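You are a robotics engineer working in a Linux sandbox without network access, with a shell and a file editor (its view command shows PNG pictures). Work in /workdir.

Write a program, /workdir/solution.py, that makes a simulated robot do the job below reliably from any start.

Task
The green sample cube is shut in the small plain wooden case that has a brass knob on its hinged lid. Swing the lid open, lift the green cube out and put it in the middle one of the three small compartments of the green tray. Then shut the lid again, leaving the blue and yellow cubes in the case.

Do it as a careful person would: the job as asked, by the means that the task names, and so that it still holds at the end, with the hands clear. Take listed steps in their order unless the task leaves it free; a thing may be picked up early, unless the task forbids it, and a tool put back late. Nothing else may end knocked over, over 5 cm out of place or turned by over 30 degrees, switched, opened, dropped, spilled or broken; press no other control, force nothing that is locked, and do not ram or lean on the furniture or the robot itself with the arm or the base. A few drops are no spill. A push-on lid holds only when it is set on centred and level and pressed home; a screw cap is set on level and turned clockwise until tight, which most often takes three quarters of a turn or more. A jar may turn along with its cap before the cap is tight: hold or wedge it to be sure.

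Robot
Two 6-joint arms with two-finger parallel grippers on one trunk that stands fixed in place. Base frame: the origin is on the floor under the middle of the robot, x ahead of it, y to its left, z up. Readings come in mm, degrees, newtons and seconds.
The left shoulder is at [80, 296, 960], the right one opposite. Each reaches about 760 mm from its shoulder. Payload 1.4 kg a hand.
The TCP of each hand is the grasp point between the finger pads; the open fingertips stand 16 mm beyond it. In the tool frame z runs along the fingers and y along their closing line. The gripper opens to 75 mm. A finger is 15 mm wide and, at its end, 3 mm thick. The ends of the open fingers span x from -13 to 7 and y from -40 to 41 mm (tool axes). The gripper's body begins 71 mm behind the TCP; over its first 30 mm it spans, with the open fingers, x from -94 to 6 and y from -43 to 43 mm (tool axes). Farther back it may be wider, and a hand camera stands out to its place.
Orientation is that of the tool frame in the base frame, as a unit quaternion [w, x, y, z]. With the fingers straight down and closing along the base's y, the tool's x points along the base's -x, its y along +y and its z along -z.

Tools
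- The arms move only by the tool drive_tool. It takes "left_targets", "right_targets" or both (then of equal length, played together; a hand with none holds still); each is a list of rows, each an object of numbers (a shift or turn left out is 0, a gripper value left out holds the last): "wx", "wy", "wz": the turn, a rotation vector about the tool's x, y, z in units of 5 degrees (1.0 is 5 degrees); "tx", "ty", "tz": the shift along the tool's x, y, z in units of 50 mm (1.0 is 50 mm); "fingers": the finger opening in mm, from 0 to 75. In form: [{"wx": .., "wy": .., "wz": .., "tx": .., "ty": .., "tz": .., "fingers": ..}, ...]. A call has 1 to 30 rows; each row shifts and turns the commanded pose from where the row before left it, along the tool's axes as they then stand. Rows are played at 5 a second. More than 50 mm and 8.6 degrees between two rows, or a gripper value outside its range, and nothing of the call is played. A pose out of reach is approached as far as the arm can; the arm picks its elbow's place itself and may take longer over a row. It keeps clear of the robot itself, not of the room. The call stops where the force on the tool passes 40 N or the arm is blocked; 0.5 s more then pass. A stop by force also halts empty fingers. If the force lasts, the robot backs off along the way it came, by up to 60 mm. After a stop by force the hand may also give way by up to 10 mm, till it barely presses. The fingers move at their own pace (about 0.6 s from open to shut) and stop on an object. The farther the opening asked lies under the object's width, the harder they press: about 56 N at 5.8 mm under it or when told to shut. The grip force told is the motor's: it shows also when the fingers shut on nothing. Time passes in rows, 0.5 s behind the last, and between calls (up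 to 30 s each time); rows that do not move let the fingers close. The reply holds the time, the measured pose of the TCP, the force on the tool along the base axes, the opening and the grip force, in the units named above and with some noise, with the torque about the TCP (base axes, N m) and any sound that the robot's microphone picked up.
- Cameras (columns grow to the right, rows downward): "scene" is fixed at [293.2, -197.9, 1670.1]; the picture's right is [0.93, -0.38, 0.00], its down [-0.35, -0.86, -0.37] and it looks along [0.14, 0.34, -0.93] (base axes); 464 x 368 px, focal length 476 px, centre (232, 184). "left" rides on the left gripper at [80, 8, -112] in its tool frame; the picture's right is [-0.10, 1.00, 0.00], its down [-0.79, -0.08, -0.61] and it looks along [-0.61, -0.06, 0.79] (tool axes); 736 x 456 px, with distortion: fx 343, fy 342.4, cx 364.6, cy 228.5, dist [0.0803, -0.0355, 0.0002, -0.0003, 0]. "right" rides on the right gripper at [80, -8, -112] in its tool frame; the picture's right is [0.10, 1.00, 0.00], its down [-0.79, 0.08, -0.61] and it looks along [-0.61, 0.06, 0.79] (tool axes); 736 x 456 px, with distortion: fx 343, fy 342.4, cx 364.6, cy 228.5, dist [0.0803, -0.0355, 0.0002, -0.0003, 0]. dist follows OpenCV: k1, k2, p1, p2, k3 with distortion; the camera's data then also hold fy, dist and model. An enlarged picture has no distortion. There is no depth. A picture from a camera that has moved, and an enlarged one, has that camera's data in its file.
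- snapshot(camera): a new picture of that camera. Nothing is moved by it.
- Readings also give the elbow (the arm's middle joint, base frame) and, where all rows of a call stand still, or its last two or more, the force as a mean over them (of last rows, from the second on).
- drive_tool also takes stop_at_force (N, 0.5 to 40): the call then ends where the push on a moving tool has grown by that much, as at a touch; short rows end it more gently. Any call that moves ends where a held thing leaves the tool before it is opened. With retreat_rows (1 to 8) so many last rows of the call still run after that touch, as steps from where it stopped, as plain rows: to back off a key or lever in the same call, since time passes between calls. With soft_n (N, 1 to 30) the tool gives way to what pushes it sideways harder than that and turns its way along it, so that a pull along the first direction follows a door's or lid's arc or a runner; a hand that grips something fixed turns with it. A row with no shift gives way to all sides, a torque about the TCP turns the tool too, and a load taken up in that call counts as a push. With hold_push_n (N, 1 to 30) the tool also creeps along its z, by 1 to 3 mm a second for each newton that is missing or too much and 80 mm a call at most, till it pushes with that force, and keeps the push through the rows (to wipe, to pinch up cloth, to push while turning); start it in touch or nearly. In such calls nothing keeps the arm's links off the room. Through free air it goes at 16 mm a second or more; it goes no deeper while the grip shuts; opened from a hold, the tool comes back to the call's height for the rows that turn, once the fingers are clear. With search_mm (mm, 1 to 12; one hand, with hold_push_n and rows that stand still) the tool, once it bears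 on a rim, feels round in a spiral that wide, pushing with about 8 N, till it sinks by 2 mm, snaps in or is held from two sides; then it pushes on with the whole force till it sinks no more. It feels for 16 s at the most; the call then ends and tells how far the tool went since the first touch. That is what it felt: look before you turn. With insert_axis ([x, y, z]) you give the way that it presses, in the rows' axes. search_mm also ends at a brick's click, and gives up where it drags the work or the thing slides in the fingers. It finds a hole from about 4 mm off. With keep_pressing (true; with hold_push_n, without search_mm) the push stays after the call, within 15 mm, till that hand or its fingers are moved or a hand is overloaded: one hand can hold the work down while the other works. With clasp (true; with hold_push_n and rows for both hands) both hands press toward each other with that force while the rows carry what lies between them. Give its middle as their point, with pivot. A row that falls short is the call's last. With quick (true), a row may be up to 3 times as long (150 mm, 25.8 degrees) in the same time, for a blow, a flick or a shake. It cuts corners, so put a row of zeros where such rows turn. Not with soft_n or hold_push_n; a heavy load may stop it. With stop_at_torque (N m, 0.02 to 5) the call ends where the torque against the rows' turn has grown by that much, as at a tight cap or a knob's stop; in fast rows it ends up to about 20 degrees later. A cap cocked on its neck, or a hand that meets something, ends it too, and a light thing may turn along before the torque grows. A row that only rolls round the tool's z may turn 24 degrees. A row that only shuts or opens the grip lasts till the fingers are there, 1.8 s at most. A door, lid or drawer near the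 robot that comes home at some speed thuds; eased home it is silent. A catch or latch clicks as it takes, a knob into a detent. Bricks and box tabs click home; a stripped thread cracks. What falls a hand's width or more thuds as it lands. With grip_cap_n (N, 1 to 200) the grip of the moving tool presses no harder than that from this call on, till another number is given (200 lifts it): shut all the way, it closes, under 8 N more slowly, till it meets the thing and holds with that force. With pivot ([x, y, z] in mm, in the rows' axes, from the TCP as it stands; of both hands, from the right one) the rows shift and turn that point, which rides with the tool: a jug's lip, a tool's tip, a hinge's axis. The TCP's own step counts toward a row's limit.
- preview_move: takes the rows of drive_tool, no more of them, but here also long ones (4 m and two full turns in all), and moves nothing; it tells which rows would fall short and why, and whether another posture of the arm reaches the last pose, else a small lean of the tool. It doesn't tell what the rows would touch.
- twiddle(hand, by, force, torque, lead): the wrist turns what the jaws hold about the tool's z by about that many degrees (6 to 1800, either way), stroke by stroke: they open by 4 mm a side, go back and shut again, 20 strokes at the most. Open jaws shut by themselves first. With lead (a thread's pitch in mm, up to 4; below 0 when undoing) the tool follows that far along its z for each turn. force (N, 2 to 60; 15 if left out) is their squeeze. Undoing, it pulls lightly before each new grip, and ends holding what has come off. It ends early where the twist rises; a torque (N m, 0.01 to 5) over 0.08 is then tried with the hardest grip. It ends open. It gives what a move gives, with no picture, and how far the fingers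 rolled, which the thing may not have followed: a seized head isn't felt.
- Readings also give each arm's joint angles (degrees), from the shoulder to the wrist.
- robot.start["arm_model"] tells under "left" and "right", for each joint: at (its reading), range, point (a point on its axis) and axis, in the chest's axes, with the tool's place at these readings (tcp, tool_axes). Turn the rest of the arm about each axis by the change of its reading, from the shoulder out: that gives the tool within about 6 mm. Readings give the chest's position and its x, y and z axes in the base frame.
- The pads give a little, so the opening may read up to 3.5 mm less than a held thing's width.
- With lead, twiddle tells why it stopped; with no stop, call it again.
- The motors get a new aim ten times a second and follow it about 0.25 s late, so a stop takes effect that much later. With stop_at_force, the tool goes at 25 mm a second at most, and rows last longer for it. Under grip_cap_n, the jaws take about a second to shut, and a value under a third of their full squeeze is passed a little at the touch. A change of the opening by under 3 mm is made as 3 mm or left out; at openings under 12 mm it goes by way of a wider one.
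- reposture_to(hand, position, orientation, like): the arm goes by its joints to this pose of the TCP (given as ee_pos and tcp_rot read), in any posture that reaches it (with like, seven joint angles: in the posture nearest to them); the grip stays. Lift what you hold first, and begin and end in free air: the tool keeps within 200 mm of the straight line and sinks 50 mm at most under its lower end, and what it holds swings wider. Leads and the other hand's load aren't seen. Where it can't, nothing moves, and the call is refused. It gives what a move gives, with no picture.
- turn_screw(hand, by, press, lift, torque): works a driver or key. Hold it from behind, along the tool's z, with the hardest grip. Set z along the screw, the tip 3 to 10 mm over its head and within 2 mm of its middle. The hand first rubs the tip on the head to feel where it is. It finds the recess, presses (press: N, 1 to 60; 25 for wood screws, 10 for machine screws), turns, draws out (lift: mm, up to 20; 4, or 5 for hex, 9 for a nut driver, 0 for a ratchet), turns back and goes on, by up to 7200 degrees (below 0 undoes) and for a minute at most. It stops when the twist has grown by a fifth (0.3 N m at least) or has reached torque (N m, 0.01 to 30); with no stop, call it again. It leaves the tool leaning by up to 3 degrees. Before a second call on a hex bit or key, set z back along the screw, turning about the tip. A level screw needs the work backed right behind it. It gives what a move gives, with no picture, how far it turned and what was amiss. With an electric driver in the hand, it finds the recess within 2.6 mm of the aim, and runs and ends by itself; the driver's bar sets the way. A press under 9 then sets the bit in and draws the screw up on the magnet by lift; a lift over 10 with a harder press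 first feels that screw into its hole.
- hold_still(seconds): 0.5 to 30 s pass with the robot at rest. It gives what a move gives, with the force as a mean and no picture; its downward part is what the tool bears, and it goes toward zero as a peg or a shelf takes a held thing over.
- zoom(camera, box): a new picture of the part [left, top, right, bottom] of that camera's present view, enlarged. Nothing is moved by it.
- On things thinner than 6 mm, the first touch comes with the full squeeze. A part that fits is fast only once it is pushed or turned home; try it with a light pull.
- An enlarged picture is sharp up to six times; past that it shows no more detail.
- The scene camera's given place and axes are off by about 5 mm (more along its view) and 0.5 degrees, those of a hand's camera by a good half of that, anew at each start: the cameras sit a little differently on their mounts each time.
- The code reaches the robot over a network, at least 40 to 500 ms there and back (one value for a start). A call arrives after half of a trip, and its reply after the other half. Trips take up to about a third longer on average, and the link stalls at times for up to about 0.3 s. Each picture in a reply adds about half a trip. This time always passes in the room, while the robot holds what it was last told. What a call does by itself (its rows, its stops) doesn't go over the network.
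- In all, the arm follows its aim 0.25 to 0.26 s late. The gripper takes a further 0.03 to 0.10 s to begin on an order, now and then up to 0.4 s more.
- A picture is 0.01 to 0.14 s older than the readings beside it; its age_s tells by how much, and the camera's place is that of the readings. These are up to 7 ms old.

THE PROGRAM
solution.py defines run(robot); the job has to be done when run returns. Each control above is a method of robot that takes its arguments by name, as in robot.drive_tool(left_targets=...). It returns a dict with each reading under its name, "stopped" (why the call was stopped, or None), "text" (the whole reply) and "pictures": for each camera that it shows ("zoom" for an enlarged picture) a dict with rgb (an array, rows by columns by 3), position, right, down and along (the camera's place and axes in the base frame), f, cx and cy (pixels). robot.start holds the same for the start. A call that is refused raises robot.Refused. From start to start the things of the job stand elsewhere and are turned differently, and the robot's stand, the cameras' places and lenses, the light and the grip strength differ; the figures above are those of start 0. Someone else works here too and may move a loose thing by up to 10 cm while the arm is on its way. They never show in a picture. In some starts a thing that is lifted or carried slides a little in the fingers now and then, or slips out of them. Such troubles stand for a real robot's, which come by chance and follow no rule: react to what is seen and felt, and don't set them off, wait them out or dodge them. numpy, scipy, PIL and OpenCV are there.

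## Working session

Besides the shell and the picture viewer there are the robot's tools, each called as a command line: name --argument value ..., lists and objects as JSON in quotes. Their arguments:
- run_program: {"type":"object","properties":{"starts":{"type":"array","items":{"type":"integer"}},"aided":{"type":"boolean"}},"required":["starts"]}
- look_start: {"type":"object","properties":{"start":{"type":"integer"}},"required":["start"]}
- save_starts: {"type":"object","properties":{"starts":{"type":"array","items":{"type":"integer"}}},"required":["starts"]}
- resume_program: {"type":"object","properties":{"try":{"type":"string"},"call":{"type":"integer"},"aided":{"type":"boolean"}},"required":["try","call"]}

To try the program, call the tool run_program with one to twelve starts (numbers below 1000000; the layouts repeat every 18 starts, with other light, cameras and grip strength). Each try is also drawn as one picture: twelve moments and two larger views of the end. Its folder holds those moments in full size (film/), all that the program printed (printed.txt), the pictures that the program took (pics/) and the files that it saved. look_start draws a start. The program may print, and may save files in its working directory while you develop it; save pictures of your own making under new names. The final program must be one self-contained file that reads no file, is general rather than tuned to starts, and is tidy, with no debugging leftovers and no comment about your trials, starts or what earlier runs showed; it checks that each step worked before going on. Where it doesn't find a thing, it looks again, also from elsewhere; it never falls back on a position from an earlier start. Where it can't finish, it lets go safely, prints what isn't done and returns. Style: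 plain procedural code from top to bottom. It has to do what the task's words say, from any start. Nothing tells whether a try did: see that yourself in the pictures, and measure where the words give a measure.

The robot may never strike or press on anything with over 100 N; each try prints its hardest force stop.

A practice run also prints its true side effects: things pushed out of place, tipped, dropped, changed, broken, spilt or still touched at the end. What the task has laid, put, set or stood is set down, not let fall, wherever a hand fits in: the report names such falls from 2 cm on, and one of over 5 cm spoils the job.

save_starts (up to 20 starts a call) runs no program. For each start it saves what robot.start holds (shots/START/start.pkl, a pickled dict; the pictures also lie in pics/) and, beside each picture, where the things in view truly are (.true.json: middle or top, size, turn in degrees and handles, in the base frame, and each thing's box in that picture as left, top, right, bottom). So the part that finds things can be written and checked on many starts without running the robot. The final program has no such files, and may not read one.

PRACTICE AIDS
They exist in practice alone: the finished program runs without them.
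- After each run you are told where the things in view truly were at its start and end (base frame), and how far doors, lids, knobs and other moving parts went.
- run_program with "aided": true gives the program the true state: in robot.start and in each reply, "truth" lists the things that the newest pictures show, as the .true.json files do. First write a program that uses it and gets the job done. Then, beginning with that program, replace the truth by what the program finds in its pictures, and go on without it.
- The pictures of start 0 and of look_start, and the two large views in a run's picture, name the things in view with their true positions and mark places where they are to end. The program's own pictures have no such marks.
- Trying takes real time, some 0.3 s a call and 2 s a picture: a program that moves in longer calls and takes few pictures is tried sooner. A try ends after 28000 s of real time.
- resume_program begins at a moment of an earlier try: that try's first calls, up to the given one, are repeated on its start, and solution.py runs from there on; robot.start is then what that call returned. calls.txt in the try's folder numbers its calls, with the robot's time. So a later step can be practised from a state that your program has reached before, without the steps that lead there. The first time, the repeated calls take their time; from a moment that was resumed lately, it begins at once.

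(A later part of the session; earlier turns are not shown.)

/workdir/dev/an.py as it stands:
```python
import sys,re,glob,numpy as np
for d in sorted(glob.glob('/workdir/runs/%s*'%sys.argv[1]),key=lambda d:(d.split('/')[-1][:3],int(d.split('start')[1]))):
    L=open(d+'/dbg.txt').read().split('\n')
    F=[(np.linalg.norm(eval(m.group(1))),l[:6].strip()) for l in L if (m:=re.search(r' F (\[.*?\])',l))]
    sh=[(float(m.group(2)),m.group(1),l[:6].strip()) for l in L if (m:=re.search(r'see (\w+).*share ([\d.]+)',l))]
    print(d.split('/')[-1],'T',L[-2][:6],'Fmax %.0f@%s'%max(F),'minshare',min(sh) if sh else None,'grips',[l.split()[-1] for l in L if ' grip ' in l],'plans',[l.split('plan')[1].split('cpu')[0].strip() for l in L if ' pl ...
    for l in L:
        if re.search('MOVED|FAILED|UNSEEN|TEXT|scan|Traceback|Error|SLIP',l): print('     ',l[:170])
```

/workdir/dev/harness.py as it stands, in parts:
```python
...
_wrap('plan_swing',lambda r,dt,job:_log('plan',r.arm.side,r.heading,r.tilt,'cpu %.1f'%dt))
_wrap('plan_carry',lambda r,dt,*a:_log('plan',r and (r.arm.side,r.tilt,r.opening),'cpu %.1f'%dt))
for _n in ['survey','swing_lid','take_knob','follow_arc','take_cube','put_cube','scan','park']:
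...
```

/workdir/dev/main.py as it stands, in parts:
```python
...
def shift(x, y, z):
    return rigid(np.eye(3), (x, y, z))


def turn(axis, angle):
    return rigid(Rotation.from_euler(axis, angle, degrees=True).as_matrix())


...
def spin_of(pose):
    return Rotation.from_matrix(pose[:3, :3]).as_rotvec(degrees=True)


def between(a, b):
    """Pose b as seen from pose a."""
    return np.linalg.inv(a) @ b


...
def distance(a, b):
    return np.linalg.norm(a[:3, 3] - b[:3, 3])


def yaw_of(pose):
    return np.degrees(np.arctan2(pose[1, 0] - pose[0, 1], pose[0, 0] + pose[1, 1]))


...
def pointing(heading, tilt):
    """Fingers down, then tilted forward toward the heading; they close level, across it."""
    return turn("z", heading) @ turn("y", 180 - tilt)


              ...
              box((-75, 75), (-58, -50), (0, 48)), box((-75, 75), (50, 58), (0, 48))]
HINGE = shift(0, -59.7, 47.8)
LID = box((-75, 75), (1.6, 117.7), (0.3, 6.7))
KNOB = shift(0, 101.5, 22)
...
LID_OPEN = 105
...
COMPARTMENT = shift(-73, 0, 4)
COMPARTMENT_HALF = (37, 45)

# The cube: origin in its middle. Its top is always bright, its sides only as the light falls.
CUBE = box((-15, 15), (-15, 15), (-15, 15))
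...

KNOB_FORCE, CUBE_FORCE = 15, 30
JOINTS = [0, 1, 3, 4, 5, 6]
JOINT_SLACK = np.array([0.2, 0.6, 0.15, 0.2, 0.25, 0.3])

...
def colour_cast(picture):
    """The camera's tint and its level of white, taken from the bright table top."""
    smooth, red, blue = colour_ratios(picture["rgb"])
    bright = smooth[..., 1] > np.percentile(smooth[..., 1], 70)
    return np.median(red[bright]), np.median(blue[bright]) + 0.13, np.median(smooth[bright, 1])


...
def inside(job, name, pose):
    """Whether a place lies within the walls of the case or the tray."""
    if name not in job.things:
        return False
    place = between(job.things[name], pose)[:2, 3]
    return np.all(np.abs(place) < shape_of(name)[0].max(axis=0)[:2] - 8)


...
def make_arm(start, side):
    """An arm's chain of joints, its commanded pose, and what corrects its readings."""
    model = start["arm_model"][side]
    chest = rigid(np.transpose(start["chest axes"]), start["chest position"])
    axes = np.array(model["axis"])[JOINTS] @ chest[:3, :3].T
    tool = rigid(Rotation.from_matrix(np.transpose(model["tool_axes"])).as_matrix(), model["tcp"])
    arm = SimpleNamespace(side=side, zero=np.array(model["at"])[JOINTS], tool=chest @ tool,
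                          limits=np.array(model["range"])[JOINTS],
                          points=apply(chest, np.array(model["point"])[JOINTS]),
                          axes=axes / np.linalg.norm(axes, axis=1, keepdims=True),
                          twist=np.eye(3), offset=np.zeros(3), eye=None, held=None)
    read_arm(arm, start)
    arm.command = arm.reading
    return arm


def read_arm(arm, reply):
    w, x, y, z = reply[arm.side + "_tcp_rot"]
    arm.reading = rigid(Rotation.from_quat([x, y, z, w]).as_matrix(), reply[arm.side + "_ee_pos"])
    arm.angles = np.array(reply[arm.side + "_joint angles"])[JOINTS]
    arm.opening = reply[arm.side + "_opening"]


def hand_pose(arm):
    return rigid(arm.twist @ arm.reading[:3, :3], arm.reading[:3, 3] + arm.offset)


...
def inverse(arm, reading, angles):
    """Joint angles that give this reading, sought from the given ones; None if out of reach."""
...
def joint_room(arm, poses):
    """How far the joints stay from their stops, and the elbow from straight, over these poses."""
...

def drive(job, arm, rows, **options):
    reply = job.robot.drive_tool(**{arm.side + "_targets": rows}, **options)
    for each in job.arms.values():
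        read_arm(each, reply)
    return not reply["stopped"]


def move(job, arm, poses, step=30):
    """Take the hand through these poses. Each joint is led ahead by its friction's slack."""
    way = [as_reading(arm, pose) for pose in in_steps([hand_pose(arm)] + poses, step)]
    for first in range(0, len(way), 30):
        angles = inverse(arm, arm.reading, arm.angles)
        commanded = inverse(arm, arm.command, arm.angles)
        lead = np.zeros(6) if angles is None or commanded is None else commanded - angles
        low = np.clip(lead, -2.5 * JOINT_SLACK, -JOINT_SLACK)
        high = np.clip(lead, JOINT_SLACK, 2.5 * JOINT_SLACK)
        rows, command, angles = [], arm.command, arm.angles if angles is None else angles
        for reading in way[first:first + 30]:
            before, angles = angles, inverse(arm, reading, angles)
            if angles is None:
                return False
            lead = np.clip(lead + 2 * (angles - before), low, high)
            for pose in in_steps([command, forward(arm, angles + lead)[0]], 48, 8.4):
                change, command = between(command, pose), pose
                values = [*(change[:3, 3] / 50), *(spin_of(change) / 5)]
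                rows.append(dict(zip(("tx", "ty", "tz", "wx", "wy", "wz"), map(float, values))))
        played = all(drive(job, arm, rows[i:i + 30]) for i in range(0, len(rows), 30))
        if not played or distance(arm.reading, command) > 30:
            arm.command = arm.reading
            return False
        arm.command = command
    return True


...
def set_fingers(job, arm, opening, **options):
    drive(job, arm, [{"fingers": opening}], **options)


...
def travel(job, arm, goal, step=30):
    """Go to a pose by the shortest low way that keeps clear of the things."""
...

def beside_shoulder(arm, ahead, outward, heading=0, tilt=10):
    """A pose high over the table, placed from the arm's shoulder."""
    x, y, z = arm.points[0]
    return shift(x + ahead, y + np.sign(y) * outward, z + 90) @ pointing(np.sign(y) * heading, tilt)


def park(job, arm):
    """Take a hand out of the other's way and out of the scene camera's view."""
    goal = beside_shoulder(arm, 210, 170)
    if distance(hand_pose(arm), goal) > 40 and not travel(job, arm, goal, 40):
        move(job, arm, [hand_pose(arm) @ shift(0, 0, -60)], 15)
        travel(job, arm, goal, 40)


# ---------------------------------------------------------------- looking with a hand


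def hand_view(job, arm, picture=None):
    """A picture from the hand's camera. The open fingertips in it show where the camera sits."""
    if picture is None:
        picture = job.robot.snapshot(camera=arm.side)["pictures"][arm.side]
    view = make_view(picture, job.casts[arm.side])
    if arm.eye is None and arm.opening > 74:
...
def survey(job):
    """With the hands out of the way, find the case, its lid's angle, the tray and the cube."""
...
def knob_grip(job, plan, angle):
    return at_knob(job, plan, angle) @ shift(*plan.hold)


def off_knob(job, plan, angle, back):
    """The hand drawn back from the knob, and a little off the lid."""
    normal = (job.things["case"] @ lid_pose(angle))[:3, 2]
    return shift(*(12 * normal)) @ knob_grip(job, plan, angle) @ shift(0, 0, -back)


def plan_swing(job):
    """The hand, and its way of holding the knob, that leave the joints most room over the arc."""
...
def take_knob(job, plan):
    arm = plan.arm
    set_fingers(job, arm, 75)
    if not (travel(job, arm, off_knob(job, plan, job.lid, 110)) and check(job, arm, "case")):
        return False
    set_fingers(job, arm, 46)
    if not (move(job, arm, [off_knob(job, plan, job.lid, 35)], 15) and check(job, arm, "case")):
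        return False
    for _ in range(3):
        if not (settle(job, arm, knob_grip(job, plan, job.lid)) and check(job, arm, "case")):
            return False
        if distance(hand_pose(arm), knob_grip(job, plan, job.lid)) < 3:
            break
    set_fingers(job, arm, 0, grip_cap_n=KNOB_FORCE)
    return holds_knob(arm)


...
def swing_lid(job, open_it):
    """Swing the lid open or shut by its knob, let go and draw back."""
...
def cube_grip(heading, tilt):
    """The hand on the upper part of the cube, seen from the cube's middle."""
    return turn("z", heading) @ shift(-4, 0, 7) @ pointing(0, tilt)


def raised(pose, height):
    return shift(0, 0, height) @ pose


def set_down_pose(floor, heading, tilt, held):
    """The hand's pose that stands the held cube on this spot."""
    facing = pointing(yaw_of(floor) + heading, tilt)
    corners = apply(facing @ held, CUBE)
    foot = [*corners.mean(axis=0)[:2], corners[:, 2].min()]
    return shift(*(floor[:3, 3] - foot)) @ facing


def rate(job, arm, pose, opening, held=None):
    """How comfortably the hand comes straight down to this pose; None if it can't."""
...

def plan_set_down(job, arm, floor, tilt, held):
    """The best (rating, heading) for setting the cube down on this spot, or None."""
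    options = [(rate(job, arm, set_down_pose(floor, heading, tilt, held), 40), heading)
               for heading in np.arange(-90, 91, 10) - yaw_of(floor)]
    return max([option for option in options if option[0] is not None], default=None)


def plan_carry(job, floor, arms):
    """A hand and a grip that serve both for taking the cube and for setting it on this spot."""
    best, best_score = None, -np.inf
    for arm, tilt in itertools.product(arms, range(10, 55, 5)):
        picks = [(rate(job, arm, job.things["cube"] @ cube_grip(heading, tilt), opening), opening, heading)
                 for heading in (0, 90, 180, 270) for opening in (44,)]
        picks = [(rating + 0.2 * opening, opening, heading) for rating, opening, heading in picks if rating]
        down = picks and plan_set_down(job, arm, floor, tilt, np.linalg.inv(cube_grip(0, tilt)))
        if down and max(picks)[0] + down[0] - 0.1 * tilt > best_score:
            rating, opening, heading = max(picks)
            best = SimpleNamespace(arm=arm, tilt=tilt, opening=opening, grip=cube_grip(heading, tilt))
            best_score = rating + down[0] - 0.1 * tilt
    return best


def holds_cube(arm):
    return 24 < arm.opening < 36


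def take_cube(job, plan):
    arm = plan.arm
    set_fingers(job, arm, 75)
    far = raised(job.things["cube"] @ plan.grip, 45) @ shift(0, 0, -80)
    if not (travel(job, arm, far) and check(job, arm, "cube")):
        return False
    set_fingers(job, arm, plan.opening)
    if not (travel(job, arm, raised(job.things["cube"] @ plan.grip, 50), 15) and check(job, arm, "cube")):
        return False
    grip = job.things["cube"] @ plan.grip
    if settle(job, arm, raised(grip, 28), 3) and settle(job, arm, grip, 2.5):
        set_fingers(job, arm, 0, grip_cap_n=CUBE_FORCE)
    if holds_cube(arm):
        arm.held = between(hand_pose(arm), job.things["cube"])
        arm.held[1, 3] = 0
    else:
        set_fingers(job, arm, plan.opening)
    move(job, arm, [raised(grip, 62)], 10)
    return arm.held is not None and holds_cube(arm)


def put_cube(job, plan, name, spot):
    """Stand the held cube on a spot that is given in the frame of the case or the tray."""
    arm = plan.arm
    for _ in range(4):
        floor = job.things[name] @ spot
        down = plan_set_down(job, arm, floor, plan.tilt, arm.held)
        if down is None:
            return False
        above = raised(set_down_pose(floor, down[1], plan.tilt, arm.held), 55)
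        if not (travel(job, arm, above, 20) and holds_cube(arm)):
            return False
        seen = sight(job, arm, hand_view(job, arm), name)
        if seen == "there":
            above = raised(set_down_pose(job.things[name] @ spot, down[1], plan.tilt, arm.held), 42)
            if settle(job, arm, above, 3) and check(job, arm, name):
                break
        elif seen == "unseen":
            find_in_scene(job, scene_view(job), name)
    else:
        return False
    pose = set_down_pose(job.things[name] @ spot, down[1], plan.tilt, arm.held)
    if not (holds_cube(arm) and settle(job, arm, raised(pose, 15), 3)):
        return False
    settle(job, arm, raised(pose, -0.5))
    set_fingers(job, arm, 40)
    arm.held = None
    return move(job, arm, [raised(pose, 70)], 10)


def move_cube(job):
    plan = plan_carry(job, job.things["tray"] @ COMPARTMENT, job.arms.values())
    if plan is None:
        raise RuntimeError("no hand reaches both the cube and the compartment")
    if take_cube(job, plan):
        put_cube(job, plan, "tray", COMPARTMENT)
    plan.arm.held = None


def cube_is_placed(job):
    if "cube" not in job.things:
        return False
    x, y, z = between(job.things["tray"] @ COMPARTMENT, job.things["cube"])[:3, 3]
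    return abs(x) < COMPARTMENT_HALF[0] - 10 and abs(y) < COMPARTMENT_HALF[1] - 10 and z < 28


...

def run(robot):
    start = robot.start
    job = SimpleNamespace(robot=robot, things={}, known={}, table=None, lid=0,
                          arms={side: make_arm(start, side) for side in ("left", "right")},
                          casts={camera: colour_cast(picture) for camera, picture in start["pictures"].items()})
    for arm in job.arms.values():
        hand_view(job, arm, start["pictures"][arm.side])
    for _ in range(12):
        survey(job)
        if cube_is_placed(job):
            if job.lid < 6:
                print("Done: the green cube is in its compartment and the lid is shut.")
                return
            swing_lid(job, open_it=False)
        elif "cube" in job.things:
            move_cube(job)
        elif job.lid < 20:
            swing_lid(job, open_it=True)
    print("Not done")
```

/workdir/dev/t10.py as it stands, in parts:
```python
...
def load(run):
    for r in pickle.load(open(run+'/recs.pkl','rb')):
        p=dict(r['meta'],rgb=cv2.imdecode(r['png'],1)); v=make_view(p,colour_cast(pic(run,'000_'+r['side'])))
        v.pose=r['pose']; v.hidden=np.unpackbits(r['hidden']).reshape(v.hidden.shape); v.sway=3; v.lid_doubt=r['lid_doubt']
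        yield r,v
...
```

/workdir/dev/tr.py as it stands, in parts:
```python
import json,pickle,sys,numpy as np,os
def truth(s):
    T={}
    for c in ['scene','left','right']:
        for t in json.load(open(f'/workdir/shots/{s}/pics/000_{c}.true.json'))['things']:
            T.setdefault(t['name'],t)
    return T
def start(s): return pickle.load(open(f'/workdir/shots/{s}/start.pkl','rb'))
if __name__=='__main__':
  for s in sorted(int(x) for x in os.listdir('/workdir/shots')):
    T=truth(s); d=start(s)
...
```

```bash
cd /workdir; python dev/an.py 011; for d in $(grep -l thud runs/01[01]*/dbg.txt); do echo $d; grep -B7 -A3 thud $d | cut -c1-230; done
```

```text
011_start1 T  156.3 Fmax 13@107.7 minshare (0.79, 'case', '36.9') grips ['17.1', '29.4', '17.1'] plans ['left -30 78', "('right', 45, 44)", 'left -30 78']
011_start3 T  146.6 Fmax 17@66.2 minshare (0.76, 'case', '120.3') grips ['17.1', '29.2', '17.2'] plans ['left -30 78', "('right', 50, 44)", 'left -30 78']
        88.2   >> scan
        93.4    see cube MOVED [ 440.4 -202.8  766.5] yaw 0.6 lid 0.0 n 20 share 1.00 twist [-1.2 -0.2  1. ] offset [-3.7  5.2 -2.8] img 16 
       137.9   >> scan
       143.6    see cube MOVED [ 441.3 -195.4  766.9] yaw 89.0 lid 0.0 n 40 share 1.00 twist [ 0.4 -0.8 -0.4] offset [-2.7  3.8  2.5] img 26 
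011_start4 T  166.2 Fmax 12@88.7 minshare (0.8, 'case', '40.4') grips ['17.1', '29.3', '17.3'] plans ['left -30 72', "('left', 30, 44)", 'left -30 72']
011_start9 T  151.3 Fmax 17@82.4 minshare (0.72, 'case', '66.8') grips ['17.1', '29.3', '17.4'] plans ['left -30 72', "('left', 50, 44)", 'left -30 72']
011_start10 T  138.7 Fmax 13@71.9 minshare (0.72, 'case', '121.6') grips ['17.1', '29.3', '17.3'] plans ['left -30 78', "('right', 50, 44)", 'left -30 78']
       132.7    TEXT None ['heard: thud']
011_start11 T  141.1 Fmax 14@83.6 minshare (0.8, 'case', '104.8') grips ['17.2', '29.2', '17.3'] plans ['left -30 78', "('left', 45, 44)", 'left -30 78']
       134.9    TEXT None ['heard: thud']
011_start12 T  162.8 Fmax 16@93.1 minshare (0.73, 'case', '142.1') grips ['17.1', '29.3', '17.1'] plans ['left -30 78', "('left', 50, 44)", 'left -30 78']
011_start13 T  153.7 Fmax 13@84.8 minshare (0.76, 'case', '35.2') grips ['17.1', '29.3', '17.4'] plans ['left -30 78', "('left', 40, 44)", 'left -30 78']
011_start14 T  146.9 Fmax 12@73.5 minshare (0.7, 'case', '120.7') grips ['17.0', '29.2', '17.2'] plans ['left -30 78', "('left', 45, 44)", 'left -30 78']
        86.5   >> scan
        92.5    see cube MOVED [ 440.2 -197.6  769.3] yaw 30.7 lid 0.0 n 21 share 1.00 twist [-1.5 -2.5  1.1] offset [-4.3  4.2  0.1] img 15 
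       138.4   >> scan
       143.8    see cube MOVED [ 438.4 -199.3  769.8] yaw 28.5 lid 0.0 n 40 share 1.00 twist [ 1.3  1.3 -1.6] offset [-0.3  1.9 -0.4] img 25 
011_start15 T  146.4 Fmax 13@106.2 minshare (0.74, 'case', '30.1') grips ['17.0', '29.2', '17.4'] plans ['left -30 78', "('left', 40, 44)", 'left -30 78']
011_start16 T  129.1 Fmax 15@71.4 minshare (0.75, 'case', '28.8') grips ['17.2', '29.3', '17.4'] plans ['left -30 78', "('left', 40, 44)", 'left -30 78']
011_start17 T  198.2 Fmax 13@68.7 minshare (0.77, 'case', '155.8') grips ['17.0'] plans ['left -30 78', "('right', 50, 44)", "('right', 50, 44)", "('right', 50, 44)", "('right', 50, 44)", "('right', 50, 44)", "('right', 50, 44)", "('right', 50, 44)", "('right', 50, 44)", "('right', 50, 44)", "('right', 50, 44)", "('right', 50, 44)"]
        54.3   see case MOVED [534.8 124.9 759.5] yaw -0.5 lid 105.5 n 132 share 0.83 twist [-2.4  1.5  1.7] offset [0. 0. 0.] img 9 
        54.3  take_cube FAILED
        68.7   see case MOVED [535.5 124.3 760.4] yaw -0.5 lid 105.2 n 124 share 0.82 twist [-2.9  1.2  2.4] offset [0. 0. 0.] img 10 
        68.7  take_cube FAILED
        83.6   see case MOVED [534.7 124.7 760.1] yaw -0.5 lid 105.4 n 128 share 0.84 twist [-2.6  1.5  2.1] offset [0. 0. 0.] img 11 
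        83.6  take_cube FAILED
        97.8   see case MOVED [534.8 124.9 760.6] yaw -0.5 lid 105.2 n 122 share 0.80 twist [-2.8  1.2  2.5] offset [0. 0. 0.] img 12 
        97.8  take_cube FAILED
       112.2   see case MOVED [535.1 124.7 760.5] yaw -0.5 lid 105.2 n 121 share 0.81 twist [-2.9  1.2  2.5] offset [0. 0. 0.] img 13 
       112.2  take_cube FAILED
       126.3   see case MOVED [534.7 124.6 760.5] yaw -0.5 lid 104.8 n 120 share 0.81 twist [-2.7  1.4  2.3] offset [0. 0. 0.] img 14 
       126.3  take_cube FAILED
       140.5   see case MOVED [535.1 124.5 760.3] yaw -0.5 lid 105.3 n 124 share 0.83 twist [-2.8  1.3  2.5] offset [0. 0. 0.] img 15 
       140.5  take_cube FAILED
       155.8   see case MOVED [533.8 123.6 760.4] yaw -0.5 lid 103.8 n 117 share 0.77 twist [-2.7  1.4  2.1] offset [0. 0. 0.] img 16 
       155.8  take_cube FAILED
       169.8   see case MOVED [533.7 123.5 760.6] yaw -0.5 lid 103.9 n 116 share 0.77 twist [-2.7  1.4  2. ] offset [0. 0. 0.] img 17 
       169.8  take_cube FAILED
       184.2   see case MOVED [535.2 124.5 760.1] yaw -0.5 lid 105.4 n 129 share 0.85 twist [-2.6  1.3  2.1] offset [0. 0. 0.] img 18 
       184.2  take_cube FAILED
       198.2   see case MOVED [534.6 125.  759.8] yaw -0.5 lid 105.4 n 123 share 0.81 twist [-2.5  1.5  1.7] offset [0. 0. 0.] img 19 
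       198.2  take_cube FAILED
runs/010_start1/dbg.txt
 125.1    see case same [499.  106.6 751.6] yaw 2.8 lid 104.8 n 142 share 0.93 twist [-1.7  3.7 -0.1] offset [  9.1   8.5 -11.8] img 14 
 128.9    grip 17.4
 128.9   >> follow_arc
 133.2    move l ok [494.4  90.1 897.6] 17 err [-0.2 -0.6  0.5] q [ 43.  29. 105.   3. 134. -26.] F [3.4, -3.6, -1.8] open 17.1
 137.4    move l ok [492.  147.3 837.1] 17 err [4.  1.  1.3] q [ 23.  21. 127. -18.  96.  -9.] F [-1.1, 0.1, 2.8] open 17.1
 141.7    move l ok [491.9 151.5 822.6] 17 err [ 4.5  2.  -2.2] q [ 20.  23. 128. -23.  88.  -7.] F [0.9, -0.8, 2.1] open 17.1
 142.8   move l ok [491.9 151.5 822.6] 1 err [ 4.1  2.3 -0.7] q [ 20.  23. 128. -23.  88.  -7.] F [2.5, -0.9, -3.1] open 17.1
 144.0   TEXT None ['heard: thud']
 146.5   move l ok [447.8 176.7 892.9] 2 err [-2.  -0.1 -1.5] q [ 19.   0. 140. -16.  88.  -7.] F [3.6, -3.2, -1.7] open 46.2
 146.5  >> survey
 149.4    move l ok [ 270.2  470.1 1009.2] 1 err [-18.4  -2.9 -22.6] q [-42. -12. 110.  68.  79. -40.] F [-2.8, -4.6, -4.8] open 46.2
runs/010_start2/dbg.txt
 100.2    move l ok [596.4  57.1 892. ] 1 err [-0.7 -1.2 -0.8] q [ 41.  57.  70.  10. 145. -72.] F [3.2, -3.1, 0.0] open 46.4
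 100.2    see case same [596.3 164.4 748.5] yaw 2.9 lid 104.3 n 153 share 0.90 twist [-1.   0.4  0.6] offset [ 8.9  4.3 -5.4] img 12 
 103.6    grip 17.0
 103.6   >> follow_arc
 107.8    move l ok [591.7 148.7 894.1] 17 err [3.8 1.4 2. ] q [ 28.  39.  86.  10. 120. -38.] F [8.1, -5.1, -0.2] open 17.0
 111.9    move l ok [589.2 205.1 834. ] 17 err [ 3.  -0.2  3.3] q [ 10.  37.  98.   2.  83. -18.] F [0.1, -0.1, 2.1] open 17.0
 116.0    move l ok [589.1 209.3 819.5] 17 err [0.8 1.1 1.1] q [  7.  38.  98.  -1.  76. -15.] F [-2.5, 0.1, 2.1] open 17.0
 117.0   TEXT None ['heard: thud']
 119.3   move l ok [545.1 233.5 892.7] 2 err [ 1.7 -0.6  1.4] q [  4.  22. 106.   9.  74. -17.] F [4.9, 0.5, -0.6] open 46.2
 119.3  >> survey
 122.0    move l ok [ 270.   470.  1009.2] 1 err [-3.9  1.2  2.5] q [-38.  -3.  98.  76.  85. -38.] F [-3.3, -3.8, -4.5] open 46.2
runs/010_start4/dbg.txt
 128.5    move l ok [542.2  59.7 891.9] 1 err [ 0.5 -0.2  2.1] q [ 45.  54.  77.  11. 152. -61.] F [0.2, -1.1, 0.9] open 46.1
 129.7    move l ok [542.2  59.7 891.9] 1 err [-0.1  0.2  1.1] q [ 45.  54.  77.  11. 152. -61.] F [-0.3, 0.0, 1.3] open 46.1
 129.7    see case same [544.  166.9 748.1] yaw 1.9 lid 104.6 n 141 share 0.92 twist [ 3.7  2.5 -0.6] offset [2.6 2.2 2.2] img 14 
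 134.0    grip 17.3
 134.0   >> follow_arc
 138.4    move l ok [539.2 150.5 894.2] 17 err [ 4.9 -1.1  4.3] q [ 30.  31. 101.   4. 121. -32.] F [-1.0, -0.1, -1.0] open 17.3
 143.1    move l ok [537.7 207.7 833.6] 17 err [ 2.5 -0.5  3.6] q [  9.  29. 115. -11.  79. -15.] F [0.4, -1.9, 3.1] open 17.3
 147.5    TEXT None ['heard: thud']
 147.5    move l ok [537.6 212.  819.1] 17 err [ 3.3 -1.4  9.4] q [  6.  31. 116. -14.  71. -13.] F [-4.7, 0.8, 6.0] open 17.3
 148.9   move l ok [537.6 212.  819.1] 1 err [ 5.3 -1.2  9.1] q [  6.  31. 116. -15.  71. -12.] F [-3.5, 0.5, 7.8] open 17.3
 150.4   move l ok [537.6 212.  819.1] 1 err [ 4.9 -3.3  9.2] q [  6.  31. 116. -15.  71. -12.] F [-6.4, 1.0, 7.3] open 17.3
runs/010_start6/dbg.txt
  90.6    see case same [594.4 166.7 755.5] yaw 2.9 lid 105.1 n 130 share 0.86 twist [3.4 1.8 0.5] offset [6.4 2.9 1.8] img 11 
  92.7    move l ok [594.3  59.4 899.1] 1 err [ 0.1  0.2 -0.5] q [ 41.  56.  72.   7. 144. -71.] F [0.4, -1.1, 2.6] open 46.0
  92.7    see case same [594.4 166.7 755.5] yaw 2.9 lid 104.6 n 146 share 0.91 twist [2.5 2.2 0.3] offset [4.8 4.5 3.7] img 12 
  95.8    grip 17.2
  95.8   >> follow_arc
  99.8    move l ok [589.8 150.5 901.4] 17 err [ 4.6 -0.2  3.7] q [ 27.  37.  90.   5. 118. -37.] F [6.6, -3.0, 0.2] open 17.2
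 103.8    move l ok [587.3 207.4 841. ] 17 err [2.4 0.2 2.9] q [  9.  36. 100.  -3.  80. -16.] F [-1.2, -0.3, 2.3] open 17.2
 107.8    TEXT None ['heard: thud']
 107.8    move l ok [587.2 211.7 826.5] 17 err [ 1.3 -0.1  5. ] q [  6.  38. 101.  -5.  72. -13.] F [-1.6, 0.7, 3.8] open 17.2
 108.5   move l ok [587.2 211.7 826.5] 1 err [ 1.2 -0.8  4.5] q [  6.  38. 101.  -5.  72. -13.] F [-6.6, 1.3, 4.8] open 17.2
 112.1   move l ok [544.3 233.7 906.5] 2 err [ 1.   1.4 -1.7] q [  3.  22. 108.   4.  70. -16.] F [7.1, -1.4, -2.5] open 46.0
runs/011_start10/dbg.txt
 118.6    see case same [539.  115.1 746.7] yaw -0.6 lid 81.7 n 136 share 0.90 twist [-1.6 -1.5 -1.9] offset [-10.4  -4.3   6.5] img 19 
 121.6    move l ok [530.3 100.6 898. ] 9 err [ 0.4 -2.1 -1. ] q [ 35.  37.  90.  14. 124. -33.] F [4.7, -4.8, -0.6] open 17.3
 121.6    see case same [539.  115.1 746.7] yaw -0.6 lid 55.0 n 108 share 0.72 twist [-1.4 -0.6 -2.8] offset [-4.4 -3.9  6.2] img 20 
 124.5    move l ok [537.3 137.5 869.4] 9 err [-2.2 -1.2 -0.4] q [ 25.  32. 101.   6. 106. -22.] F [2.0, -1.1, -1.5] open 17.3
 124.5    see case same [539.  115.1 746.7] yaw -0.6 lid 29.7 n 136 share 0.91 twist [-2.8 -1.2 -4.9] offset [ 0.2 -1.5  6.5] img 21 
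 127.2    move l ok [540.  159.5 835.5] 7 err [-1.9  0.7 -0.8] q [ 18.  33. 105.   0.  91. -12.] F [-0.1, -1.3, 1.7] open 17.3
 127.2    see case same [539.  115.1 746.7] yaw -0.6 lid 8.9 n 166 share 0.93 twist [-1.4 -3.2 -4.2] offset [-0.7 -6.3  6.4] img 22 
 132.7    TEXT None ['heard: thud']
 132.7    move l ok [537.3 161.1 815.2] 22 err [-1.2 -0.9  2.7] q [ 13.  35. 106.  -3.  79.  -9.] F [-3.8, -0.4, 3.3] open 17.3
 136.0   move l ok [496.  187.3 892.5] 2 err [ 3.   1.  -0.1] q [ 10.  18. 114.   7.  78. -10.] F [6.2, -0.8, -0.5] open 46.2
 136.0  >> survey
runs/011_start11/dbg.txt
 120.7    see case same [522.9 123.2 746.4] yaw -0.3 lid 80.9 n 139 share 0.91 twist [ 5.  -0.6 -0.2] offset [-15.6   2.    8.9] img 19 
 123.9    move l ok [517.3 107.8 895.7] 9 err [-0.3  1.8 -0.1] q [ 34.  33.  98.   7. 119. -32.] F [6.3, -5.3, -1.2] open 17.2
 123.9    see case same [522.9 123.2 746.4] yaw -0.3 lid 52.3 n 134 share 0.89 twist [ 4.5  0.5 -1.7] offset [-9.5  3.5  4.9] img 20 
 126.8    move l ok [523.3 144.3 866.5] 8 err [-0.8  1.  -1.3] q [ 24.  29. 107.  -1. 102. -20.] F [4.4, -2.1, -0.8] open 17.2
 126.8    see case same [522.9 123.2 746.4] yaw -0.3 lid 25.9 n 136 share 0.89 twist [ 3.7 -0.5 -1.6] offset [-9.6  6.4  0.4] img 21 
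 129.2    move l ok [522.6 163.9 833.4] 6 err [-1.3  0.5  1.6] q [ 16.  30. 111.  -5.  84. -12.] F [0.1, -0.8, 2.0] open 17.2
 129.2    see case same [522.9 123.2 746.4] yaw -0.3 lid 8.3 n 170 share 0.92 twist [ 3.9 -1.5 -1.1] offset [-8.9  5.3 -2.5] img 22 
 134.9    TEXT None ['heard: thud']
 134.9    move l ok [522.  168.4 813.8] 21 err [ 0.1 -0.5  4.7] q [ 12.  33. 111.  -8.  73.  -9.] F [-1.7, 0.2, 4.8] open 17.2
 138.3   move l ok [480.3 193.1 892.6] 2 err [0.7 2.4 1.2] q [  8.  15. 117.   4.  71. -11.] F [4.1, -1.5, -1.6] open 46.2
 138.3  >> survey
```

```bash
cd /workdir; cat dev/ld.py; ls dev; ls runs | tail -30; ls shots | head -50
```

```text
import json,cv2,numpy as np,glob,os
def pic(run,name):
    if not os.path.isdir(run): run=glob.glob('/workdir/runs/%s*'%run)[0]
    f=glob.glob(run+'/pics/'+name+'*.png')[0]
    d=json.load(open(f[:-4]+'.json')); d['rgb']=cv2.imread(f)[...,::-1].copy(); return d
an.py
col.py
fing.py
harness.py
kin.py
ld.py
lib1.py
m.png
m2.png
main.py
mont.py
mot.py
reach.py
reach2.py
sheet.py
sheet0.png
sheet1.png
t1.py
t10.py
t11.py
t2.py
t3.py
t4.py
t5.py
t6.py
t7.py
t8.py
t9.py
tr.py
vis.py
005_start0
006_start1
006_start2
006_start3
006_start4
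007_start2
007_start7
008_start0
009_start0
010_start1
010_start2
010_start3
010_start4
010_start5
010_start6
010_start7
010_start8
011_start1
011_start10
011_start11
011_start12
011_start13
011_start14
011_start15
011_start16
011_start17
011_start3
011_start4
011_start9
012_start2
0
1
10
11
12
13
14
15
16
17
18
19
2
20
21
22
23
24
25
26
27
28
29
3
30
31
32
33
34
35
4
5
5003
6
7
777777
8
9
```

```bash
cd /workdir; cp dev/main.py dev/main_v1.py; python - <<'EOF'
import re
p='dev/main.py'; s=open(p).read()
def rep(a,b,n=1):
    global s
    assert s.count(a)==n,(s.count(a),a)
    s=s.replace(a,b)

rep('''COMPARTMENT_HALF = (37, 45)
''','''COMPARTMENT_HALF = (37, 45)
RESTS = [shift(-73, 93, 4), shift(3, 90, 4), shift(-73, -93, 4)]
''')
rep('''twist=np.eye(3), offset=np.zeros(3), eye=None, held=None)''','''twist=np.eye(3), offset=np.zeros(3), eye=None, held=None, stopped=False)''')
rep('''    arm.angles = np.array(reply[arm.side + "_joint angles"])[JOINTS]
''','''    arm.posture = reply[arm.side + "_joint angles"]
    arm.angles = np.array(arm.posture)[JOINTS]
''')
rep('''def drive(job, arm, rows, **options):
    reply = job.robot.drive_tool(**{arm.side + "_targets": rows}, **options)
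    for each in job.arms.values():
        read_arm(each, reply)
    return not reply["stopped"]
''','''def row_of(change):
    values = [*(change[:3, 3] / 50), *(spin_of(change) / 5)]
    return dict(zip(("tx", "ty", "tz", "wx", "wy", "wz"), map(float, values)))


def drive(job, arm, rows, **options):
    reply = job.robot.drive_tool(**{arm.side + "_targets": rows}, **options)
    for each in job.arms.values():
        read_arm(each, reply)
    return not reply["stopped"]
''')
rep('''                change, command = between(command, pose), pose
                values = [*(change[:3, 3] / 50), *(spin_of(change) / 5)]
                rows.append(dict(zip(("tx", "ty", "tz", "wx", "wy", "wz"), map(float, values))))
''','''                rows.append(row_of(between(command, pose)))
                command = pose
''')
rep('''            arm.command = arm.reading
            return False
        arm.command = command
''','''            arm.command, arm.stopped = arm.reading, True
            return False
        arm.command = command
''')
rep('''def beside_shoulder(arm, ahead, outward, heading=0, tilt=10):
    """A pose high over the table, placed from the arm's shoulder."""
    x, y, z = arm.points[0]
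    return shift(x + ahead, y + np.sign(y) * outward, z + 90) @ pointing(np.sign(y) * heading, tilt)


def park(job, arm):
    """Take a hand out of the other's way and out of the scene camera's view."""
    goal = beside_shoulder(arm, 210, 170)
    if distance(hand_pose(arm), goal) > 40 and not travel(job, arm, goal, 40):
        move(job, arm, [hand_pose(arm) @ shift(0, 0, -60)], 15)
        travel(job, arm, goal, 40)
''','''def park(job, arm):
    """Take a hand out of the other's way and out of the scene camera's view.

    A stop leaves the commanded pose unknown, so here, in free air, it is given outright again.
    """
    x, y, z = arm.points[0]
    goal = shift(x + 210, y + np.sign(y) * 170, z + 90) @ pointing(0, 10)
    if distance(hand_pose(arm), goal) > 40 and not travel(job, arm, goal, 40):
        move(job, arm, [hand_pose(arm) @ shift(0, 0, -60)], 15)
        travel(job, arm, goal, 40)
    if arm.stopped and distance(hand_pose(arm), goal) < 40:
        orientation = np.roll(Rotation.from_matrix(arm.command[:3, :3]).as_quat(), 1)
        read_arm(arm, job.robot.reposture_to(hand=arm.side, position=arm.command[:3, 3].tolist(),
                                             orientation=orientation.tolist(), like=arm.posture))
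        arm.stopped = False
''')
a=s.index('def plan_carry('); b=s.index('def holds_cube(')
s=s[:a]+'''def plan_carry(job, cube, floor):
    """A hand and a grip that serve both for taking the cube and for setting it on this spot."""
    best, best_score = None, -np.inf
    for arm, tilt in itertools.product(job.arms.values(), range(10, 55, 5)):
        pick = best_of({heading: rate(job, arm, cube @ cube_grip(heading, tilt), PICK_OPENING)
                        for heading in (0, 90, 180, 270)})
        down = pick and plan_set_down(job, arm, floor, tilt, np.linalg.inv(cube_grip(0, tilt)))
        if down and pick.rating + down.rating - 0.1 * tilt > best_score:
            best = SimpleNamespace(arm=arm, tilt=tilt, grip=cube_grip(pick.heading, tilt))
            best_score = pick.rating + down.rating - 0.1 * tilt
    return best


'''+s[b:]
a=s.index('def plan_set_down('); b=s.index('def plan_carry(')
s=s[:a]+'''def best_of(ratings):
    """The best heading with its rating, or None if no heading will do."""
    options = [SimpleNamespace(heading=heading, rating=rating)
               for heading, rating in ratings.items() if rating is not None]
    return max(options, key=lambda option: option.rating, default=None)


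def plan_set_down(job, arm, floor, tilt, held):
    return best_of({heading: rate(job, arm, set_down_pose(floor, heading, tilt, held), DROP_OPENING)
                    for heading in np.arange(-90, 91, 10) - yaw_of(floor)})


'''+s[b:]
s=s.replace('down[1]','down.heading').replace('plan.opening','PICK_OPENING').replace('set_fingers(job, arm, 40)','set_fingers(job, arm, DROP_OPENING)').replace('set_fingers(job, arm, 46)','set_fingers(job, arm, KNOB_OPENING)').replace('DROP_OPENING','RELEASE_OPENING')
rep('''KNOB_FORCE, CUBE_FORCE = 15, 30
''','''KNOB_FORCE, CUBE_FORCE = 15, 30
KNOB_OPENING, PICK_OPENING, RELEASE_OPENING = 46, 44, 40
''')
a=s.index('def move_cube('); b=s.index('def cube_is_placed(')
s=s[:a]+'''def let_go(job, arm):
    """Lower a cube that is still held until it stands; then open the fingers and rise."""
    if arm.held is not None and holds_cube(arm):
        depth = (hand_pose(arm) @ arm.held)[2, 3] - 15 - job.table
        step = between(arm.command, raised(arm.command, -depth / 30))
        drive(job, arm, [row_of(step)] * 30, stop_at_force=15)
        arm.command, arm.stopped = arm.reading, True
        set_fingers(job, arm, RELEASE_OPENING)
        move(job, arm, [raised(hand_pose(arm), 70)], 10)
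    arm.held = None


def move_cube(job):
    """Carry the cube to its compartment or, if no hand reaches that far, to a rest on the way."""
    tray = job.things["tray"]
    for spot in [COMPARTMENT] + RESTS:
        plan = plan_carry(job, job.things["cube"], tray @ spot)
        if plan and (spot is COMPARTMENT or plan_carry(job, raised(tray @ spot, 15), tray @ COMPARTMENT)):
            break
    else:
        raise RuntimeError("no hand can take the cube to its compartment")
    if take_cube(job, plan):
        for name, place in [("tray", each) for each in [spot] + RESTS] + [("case", CASE_FLOOR)]:
            if put_cube(job, plan, name, place) or not holds_cube(plan.arm):
                break
    let_go(job, plan.arm)


'''+s[b:]
rep('''HINGE = shift(0, -59.7, 47.8)
''','''CASE_FLOOR = shift(0, 0, 5)
HINGE = shift(0, -59.7, 47.8)
''')
a=s.index('def run(robot)')
s=s[:a]+'''def work(job):
    """Take the step that the scene calls for, again and again, until the job is seen done."""
    for _ in range(15):
        survey(job)
        seen, is_open = "cube" in job.things, job.lid > 85
        if cube_is_placed(job) and job.lid < 6:
            return
        if cube_is_placed(job):
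            swing_lid(job, open_it=False)
        elif seen and (is_open or not inside(job, "case", job.things["cube"])):
            move_cube(job)
        elif not is_open:
            swing_lid(job, open_it=True)
        else:
            swing_lid(job, open_it=False)
            raise RuntimeError("the green cube was not found")
    raise RuntimeError("a step failed too often")


def give_up(job, trouble):
    for arm in job.arms.values():
        let_go(job, arm)
        set_fingers(job, arm, max(arm.opening, KNOB_OPENING))
        park(job, arm)
    print("Stopped: %s." % trouble)
    if not cube_is_placed(job):
        print("Not done: the green cube was not seen in the tray's middle small compartment.")
    if job.lid >= 6:
        print("Not done: the lid is not shut.")


def run(robot):
    start = robot.start
    job = SimpleNamespace(robot=robot, things={}, known={}, table=None, lid=0, arms={}, casts={})
    for camera, picture in start["pictures"].items():
        job.casts[camera] = colour_cast(picture)
    for side in ("left", "right"):
        job.arms[side] = make_arm(start, side)
        hand_view(job, job.arms[side], start["pictures"][side])
    try:
        work(job)
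        print("Done: the green cube is in its compartment and the lid is shut.")
    except (RuntimeError, robot.Refused) as trouble:
        give_up(job, trouble)
'''
open(p,'w').write(s)
EOF
sed -i "s/(r.arm.side,r.tilt,r.opening)/(r.arm.side,r.tilt)/" dev/harness.py
grep -n "plan.opening\|beside_shoulder\|cube_out" dev/main.py; python -m pyflakes dev/main.py 2>&1 | head; cat dev/t8.py | head -30; grep -n '"green\|green' shots/0/pics/*scene.true.json | head -5; python - <<'EOF'
import json,glob
d=json.load(open(glob.glob('/workdir/shots/0/pics/*scene.true.json')[0]))
print(type(d))
for t in (d if isinstance(d,list) else d.get('things',d)): print(t)
EOF
```

```text
python3.13: No module named pyflakes
# cube in the whole scene pictures of runs
from main import *; from ld import pic; import sys,glob
from tr import start
np.set_printoptions(precision=1,suppress=True,linewidth=220)
d=start(0); job=SimpleNamespace(things={},known={},table=748,arms={s:make_arm(d,s) for s in('left','right')})
ims=[]
for run in sorted(sum([glob.glob('/workdir/runs/%s*'%a) for a in sys.argv[1:]],[])):
    cast=colour_cast(pic(run,'000_scene'))
    fs=sorted(glob.glob(run+'/pics/*_scene.png'))[2:4]
    for f in fs:
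        p=pic(run,f.split('/')[-1][:3]); v=make_view(p,cast)
        r=[x for x in search(job,v,'cube') if x.pose[1,3]<280]
        if not r or r[0].share<0.8:
            print(f,[(x.pose[:3,3],x.share,x.count) for x in r],[b.sum() for b in blobs(v,'cube',40)])
            ims.append(np.hstack([p['rgb'][...,::-1]]+[cv2.applyColorMap(np.uint8(np.clip(v.maps[k]*s,0,255)),cv2.COLORMAP_JET) for k,s in(('cube',255),('faces',90))]))
if ims: cv2.imwrite('/tmp/m.png',np.vstack(ims[:4]))
<class 'dict'>
{'name': 'cube case lid', 'centre': [540.0, 171.0, 802.0], 'handles': [[540.0, 212.0, 819.0]], 'moves': 'turns', 'axis': [1.0, 0.0, 0.0], 'pivot': [540.0, 111.0, 798.0], 'now': -0.0, 'shut_open': [0.0, 105.0], 'box': [227, 104, 318, 178]}
{'name': "tray's small middle compartment", 'top': [437.0, -150.0, 754.0], 'size': [84.0, 66.0], 'yaw': -90.0}
{'name': 'cube case', 'centre': [540.0, 170.0, 774.0], 'size': [150.0, 116.0, 48.0], 'yaw': -180.0, 'tilt': 0, 'foot_top_z': [750.0, 798.0], 'box': [227, 130, 317, 183]}
{'name': 'compartment tray', 'centre': [510.0, -150.0, 767.0], 'size': [300.0, 240.0, 35.0], 'yaw': -90.0, 'tilt': 0, 'foot_top_z': [750.0, 785.0], 'box': [239, 202, 423, 368]}
```

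```bash
cd /workdir/dev; cat > t12.py <<'EOF'
# plans under displaced things
from main import *; from tr import start; import sys,time
from multiprocessing import Pool
def one(seed):
    rng=np.random.default_rng(seed)
    d=start(int(rng.integers(0,18))); job=SimpleNamespace(things={},known={},table=750,lid=0,arms={s:make_arm(d,s) for s in('left','right')})
    c=np.array([(540,170),(490,120),(590,170),(540,120)][seed%4],float); t=c+(-30,-320)
    a=rng.uniform(0,2*np.pi); dv=rng.uniform(50,100)*np.array([np.cos(a),np.sin(a)]); dy=rng.uniform(-25,25)
    which=seed//4%2
    job.things['case']=shift(*(c+dv*(which==0)),750)@turn('z',dy*(which==0))
    job.things['tray']=shift(*(t+dv*(which==1)),750)@turn('z',dy*(which==1))
    try: p=plan_swing(job); sw=(p.arm.side,p.heading,p.tilt)
    except RuntimeError: sw=None
    job.lid=105; cube=job.things['case']@shift(0,0,20); tray=job.things['tray']; res=None
    for i,spot in enumerate([COMPARTMENT]+RESTS):
        plan=plan_carry(job,cube,tray@spot)
        if plan and (spot is COMPARTMENT or plan_carry(job,raised(tray@spot,15),tray@COMPARTMENT)): res=(i,plan.arm.side,plan.tilt); break
    return seed,['case','tray'][which],c,dv.round(),round(dy),sw,res
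if __name__=='__main__':
    with Pool(8) as P: R=P.map(one,range(160))
    for r in R:
        if r[-2] is None or r[-1] is None or r[-1][0]>0: print(r)
    print(len(R))
EOF
nproc; time OMP_NUM_THREADS=1 OPENBLAS_NUM_THREADS=1 python t12.py; cd ..; cat dev/main.py dev/harness.py > solution.py
```

```text
2
(1, 'case', array([490., 120.]), array([ 54., -18.]), 22, None, (0, 'right', 45))
(43, 'case', array([540., 120.]), array([49., 14.]), 17, None, (0, 'left', 45))
(49, 'case', array([490., 120.]), array([-58., -38.]), 6, None, (0, 'right', 20))
(50, 'case', array([590., 170.]), array([ 39., -67.]), 24, None, (0, 'left', 45))
(70, 'tray', array([590., 170.]), array([-11., -65.]), 23, ('left', -30, 72), (1, 'left', 35))
(73, 'case', array([490., 120.]), array([-21.,  60.]), 24, None, (0, 'right', 45))
(78, 'tray', array([590., 170.]), array([ 65., -39.]), 17, ('left', -30, 72), (1, 'left', 45))
(82, 'case', array([590., 170.]), array([ 37., -48.]), 24, None, (0, 'left', 45))
(84, 'tray', array([540., 170.]), array([ 71., -51.]), 19, ('left', -30, 72), (1, 'left', 45))
(88, 'case', array([540., 170.]), array([-24., -81.]), 9, None, (0, 'left', 45))
(116, 'tray', array([540., 170.]), array([ 70., -68.]), 23, ('left', -30, 72), (1, 'left', 40))
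(124, 'tray', array([540., 170.]), array([ 22., -96.]), 12, ('left', -30, 72), (1, 'left', 40))
(126, 'tray', array([590., 170.]), array([ 50., -19.]), 24, ('left', -30, 72), (1, 'left', 40))
(132, 'tray', array([540., 170.]), array([ 29., -82.]), 19, ('left', -30, 72), (1, 'left', 35))
(138, 'case', array([590., 170.]), array([ 17., -76.]), 22, None, (0, 'left', 45))
(150, 'tray', array([590., 170.]), array([ 81., -38.]), -8, ('left', -30, 72), (1, 'left', 50))
(153, 'case', array([490., 120.]), array([-53., -15.]), 18, None, (0, 'right', 25))
(155, 'case', array([540., 120.]), array([ 33., -60.]), 7, None, (0, 'right', 45))
(158, 'tray', array([590., 170.]), array([ 14., -78.]), 5, ('left', -30, 72), (1, 'left', 50))
160
real	4m27.946s
user	8m39.987s
sys	0m0.484s
```

```bash
cd /workdir/dev; cat > t13.py <<'EOF'
from main import *; from tr import start
np.set_printoptions(precision=0,suppress=True,linewidth=220)
d=start(1); job=SimpleNamespace(things={},known={},table=750,lid=0,arms={s:make_arm(d,s) for s in('left','right')})
print(job.arms['left'].limits.T, job.arms['left'].points[0])
for c in [(544,102,22),(432,82,6),(516,89,9),(573,60,7),(469,180,24),(540,20,0),(490,20,0),(400,120,0),(690,170,0)]:
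    job.things['case']=shift(c[0],c[1],750)@turn('z',c[2]); R=[]
    for arm,heading,tilt in itertools.product(job.arms.values(),range(-75,76,15),(45,54,60,66,72,78,84)):
        plan=SimpleNamespace(arm=arm,heading=heading,tilt=tilt,hold=(2,0,-6))
        if knob_grip(job,plan,0)[0,2]<0.3: continue
        poses=[off_knob(job,plan,0,110)]+[knob_grip(job,plan,a) for a in (0,35,70,LID_OPEN)]+[off_knob(job,plan,LID_OPEN,110)]
        R.append((joint_room(arm,poses),joint_room(arm,poses[:-1]),arm.side,heading,tilt,poses))
    R.sort(key=lambda r:(-r[0],-r[1])); print(c,[(round(r[0]),round(r[1]),*r[2:5]) for r in R[:5]])
    r=R[0]; q=np.array([30,40,90,30,90,0.0])
    for p in r[-1]:
        q=inverse(job.arms[r[2]],p,q)
        print('    ',q,p[:3,3])
        if q is None: break
EOF
python t13.py
```

```text
[[-148.  -88.    2.  -88.    2. -118.]
 [ 173.  118.  175.   88.  178.  118.]] [ 60. 300. 919.]
(544, 102, 22) [(1, 1, 'right', -15, 45), (1, 1, 'right', -15, 54), (1, 1, 'right', -15, 60), (1, 1, 'right', -15, 66), (1, 1, 'right', -15, 72)]
     [ 55.  50.  55.  40. 121.  38.] [446. 131. 912.]
     [ 49.  75.  29.  40. 118.  32.] [523. 140. 823.]
     [37. 52. 65. 16. 86. 46.] [535. 110. 877.]
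     [ 23.  50.  81. -10.  54.  66.] [557.  56. 903.]
     [ 14.  69.  81. -61.  35. 112.] [580.  -2. 891.]
     [  2.  63.  99. -72.  23. 112.] [ 545. -116.  887.]
(432, 82, 6) [(12, 27, 'left', -30, 84), (11, 16, 'left', -15, 84), (3, 6, 'right', -15, 84), (-1, 23, 'left', -30, 78), (-1, 23, 'left', -45, 84)]
     [ 27. -14. 142.   7.  92.   2.] [351. 158. 912.]
     [ 26.  17. 136. -17.  92.   2.] [422. 126. 823.]
     [ 42.  18. 119.   5. 121.  -9.] [425.  94. 877.]
     [ 53.  33.  97.  22. 141. -23.] [431.  37. 904.]
     [ 59.  53.  73.  36. 151. -41.] [438. -25. 893.]
     [ 71.  59.  50.  76. 153. -15.] [347. -71. 940.]
(516, 89, 9) [(13, 21, 'left', -15, 84), (5, 15, 'left', -15, 78), (5, 9, 'left', 0, 84), (-1, 10, 'left', -15, 72), (-1, 4, 'left', 0, 78)]
     [ 28.   4. 125.   8. 106.  16.] [426. 139. 912.]
     [ 24.  30. 115.  -8. 103.  13.] [504. 131. 823.]
     [ 38.  34. 100.   6. 133.  -3.] [508.  99. 876.]
     [ 47.  47.  85.   4. 152. -33.] [517.  43. 902.]
     [ 52.  60.  76. -12. 157. -75.] [527. -17. 892.]
     [ 64.  57.  70.  23. 165. -47.] [427. -63. 913.]
(573, 60, 7) [(16, 23, 'left', -15, 84), (8, 10, 'left', 0, 84), (-1, 6, 'left', 0, 78), (-1, 6, 'left', -15, 78), (-1, 4, 'right', 0, 84)]
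     [ 27.  17. 109.  10. 103.  14.] [485. 113. 912.]
     [ 24.  41.  96.  -0. 101.  11.] [562. 102. 823.]
     [ 36.  46.  80.  12. 131.  -7.] [566.  70. 876.]
     [ 45.  58.  64.   9. 149. -38.] [572.  14. 902.]
     [ 49.  73.  51.  -4. 153. -80.] [580. -46. 892.]
     [ 60.  65.  58.  13. 162. -63.] [479. -89. 913.]
(469, 180, 24) [(11, 14, 'left', -15, 84), (-1, 26, 'left', -30, 84), (-1, 18, 'left', -30, 78), (-1, 12, 'left', -45, 84), (-1, 10, 'left', -15, 78)]
     [ 26. -11. 138.  13. 114.  26.] [370. 205. 912.]
     [ 18.  17. 135. -13. 109.  20.] [446. 217. 823.]
     [ 33.  24. 114.  10. 139.   9.] [459. 188. 876.]
     [ 42.  39.  95.  18. 157. -14.] [482. 136. 902.]
     [ 46.  53.  86.   4. 164. -55.] [507.  80. 892.]
     [ 59.  65.  54.  75. 167.  -3.] [422.  10. 913.]
(540, 20, 0) [(17, 26, 'left', -15, 84), (11, 20, 'left', -15, 78), (8, 10, 'left', 0, 84), (7, 8, 'right', -15, 84), (0, 9, 'right', -15, 78)]
     [ 32.  15. 112.   9. 102.  12.] [459.  83. 912.]
     [ 29.  39.  99.  -2. 100.  10.] [535.  63. 823.]
     [ 41.  43.  86.   8. 129.  -8.] [534.  31. 876.]
     [ 50.  54.  72.   3. 148. -40.] [534. -25. 902.]
     [ 55.  68.  62. -11. 152. -82.] [534. -86. 892.]
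     [ 66.  60.  69.   5. 161. -65.] [ 428. -116.  913.]
(490, 20, 0) [(13, 22, 'left', -15, 84), (9, 16, 'left', -15, 78), (6, 10, 'left', 0, 84), (2, 7, 'right', -15, 84), (-1, 19, 'left', -30, 84)]
     [ 36.   7. 122.   8. 105.  15.] [409.  83. 912.]
     [ 32.  31. 112.  -7. 102.  12.] [485.  63. 823.]
     [ 45.  36.  97.   6. 132.  -4.] [484.  31. 876.]
     [ 55.  48.  83.   4. 151. -34.] [484. -25. 902.]
     [ 59.  61.  74. -12. 156. -76.] [484. -86. 892.]
     [ 71.  57.  71.  19. 165. -51.] [ 378. -116.  913.]
(400, 120, 0) [(25, 27, 'left', -30, 84), (14, 32, 'left', -45, 84), (13, 24, 'left', -30, 78), (11, 19, 'left', -15, 84), (10, 13, 'left', -15, 78)]
     [ 15. -24. 148.  12.  80. -10.] [328. 204. 912.]
     [ 20.  10. 145. -19.  83.  -7.] [395. 165. 823.]
     [ 39.   7. 134.  -2. 116. -16.] [395. 132. 877.]
     [ 54.  20. 118.   9. 138. -29.] [395.  75. 904.]
     [ 62.  37. 102.  17. 150. -47.] [395.  13. 893.]
     [ 76.  38.  87.  57. 153. -18.] [300. -24. 940.]
(690, 170, 0) [(23, 23, 'left', -15, 84), (23, 23, 'left', -15, 78), (14, 14, 'left', -15, 72), (13, 13, 'left', -30, 84), (11, 12, 'left', 0, 84)]
     [ 5. 35. 83. 17. 83. -7.] [609. 233. 912.]
     [ 7. 60. 59. 16. 84. -6.] [685. 213. 823.]
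     [ 18.  55.  65.   7. 112. -26.] [684. 181. 876.]
     [ 27.  59.  66. -10. 128. -58.] [684. 125. 902.]
     [ 33.  69.  63. -24. 132. -95.] [684.  64. 892.]
     [ 43.  52.  90. -32. 141. -91.] [578.  34. 913.]
```

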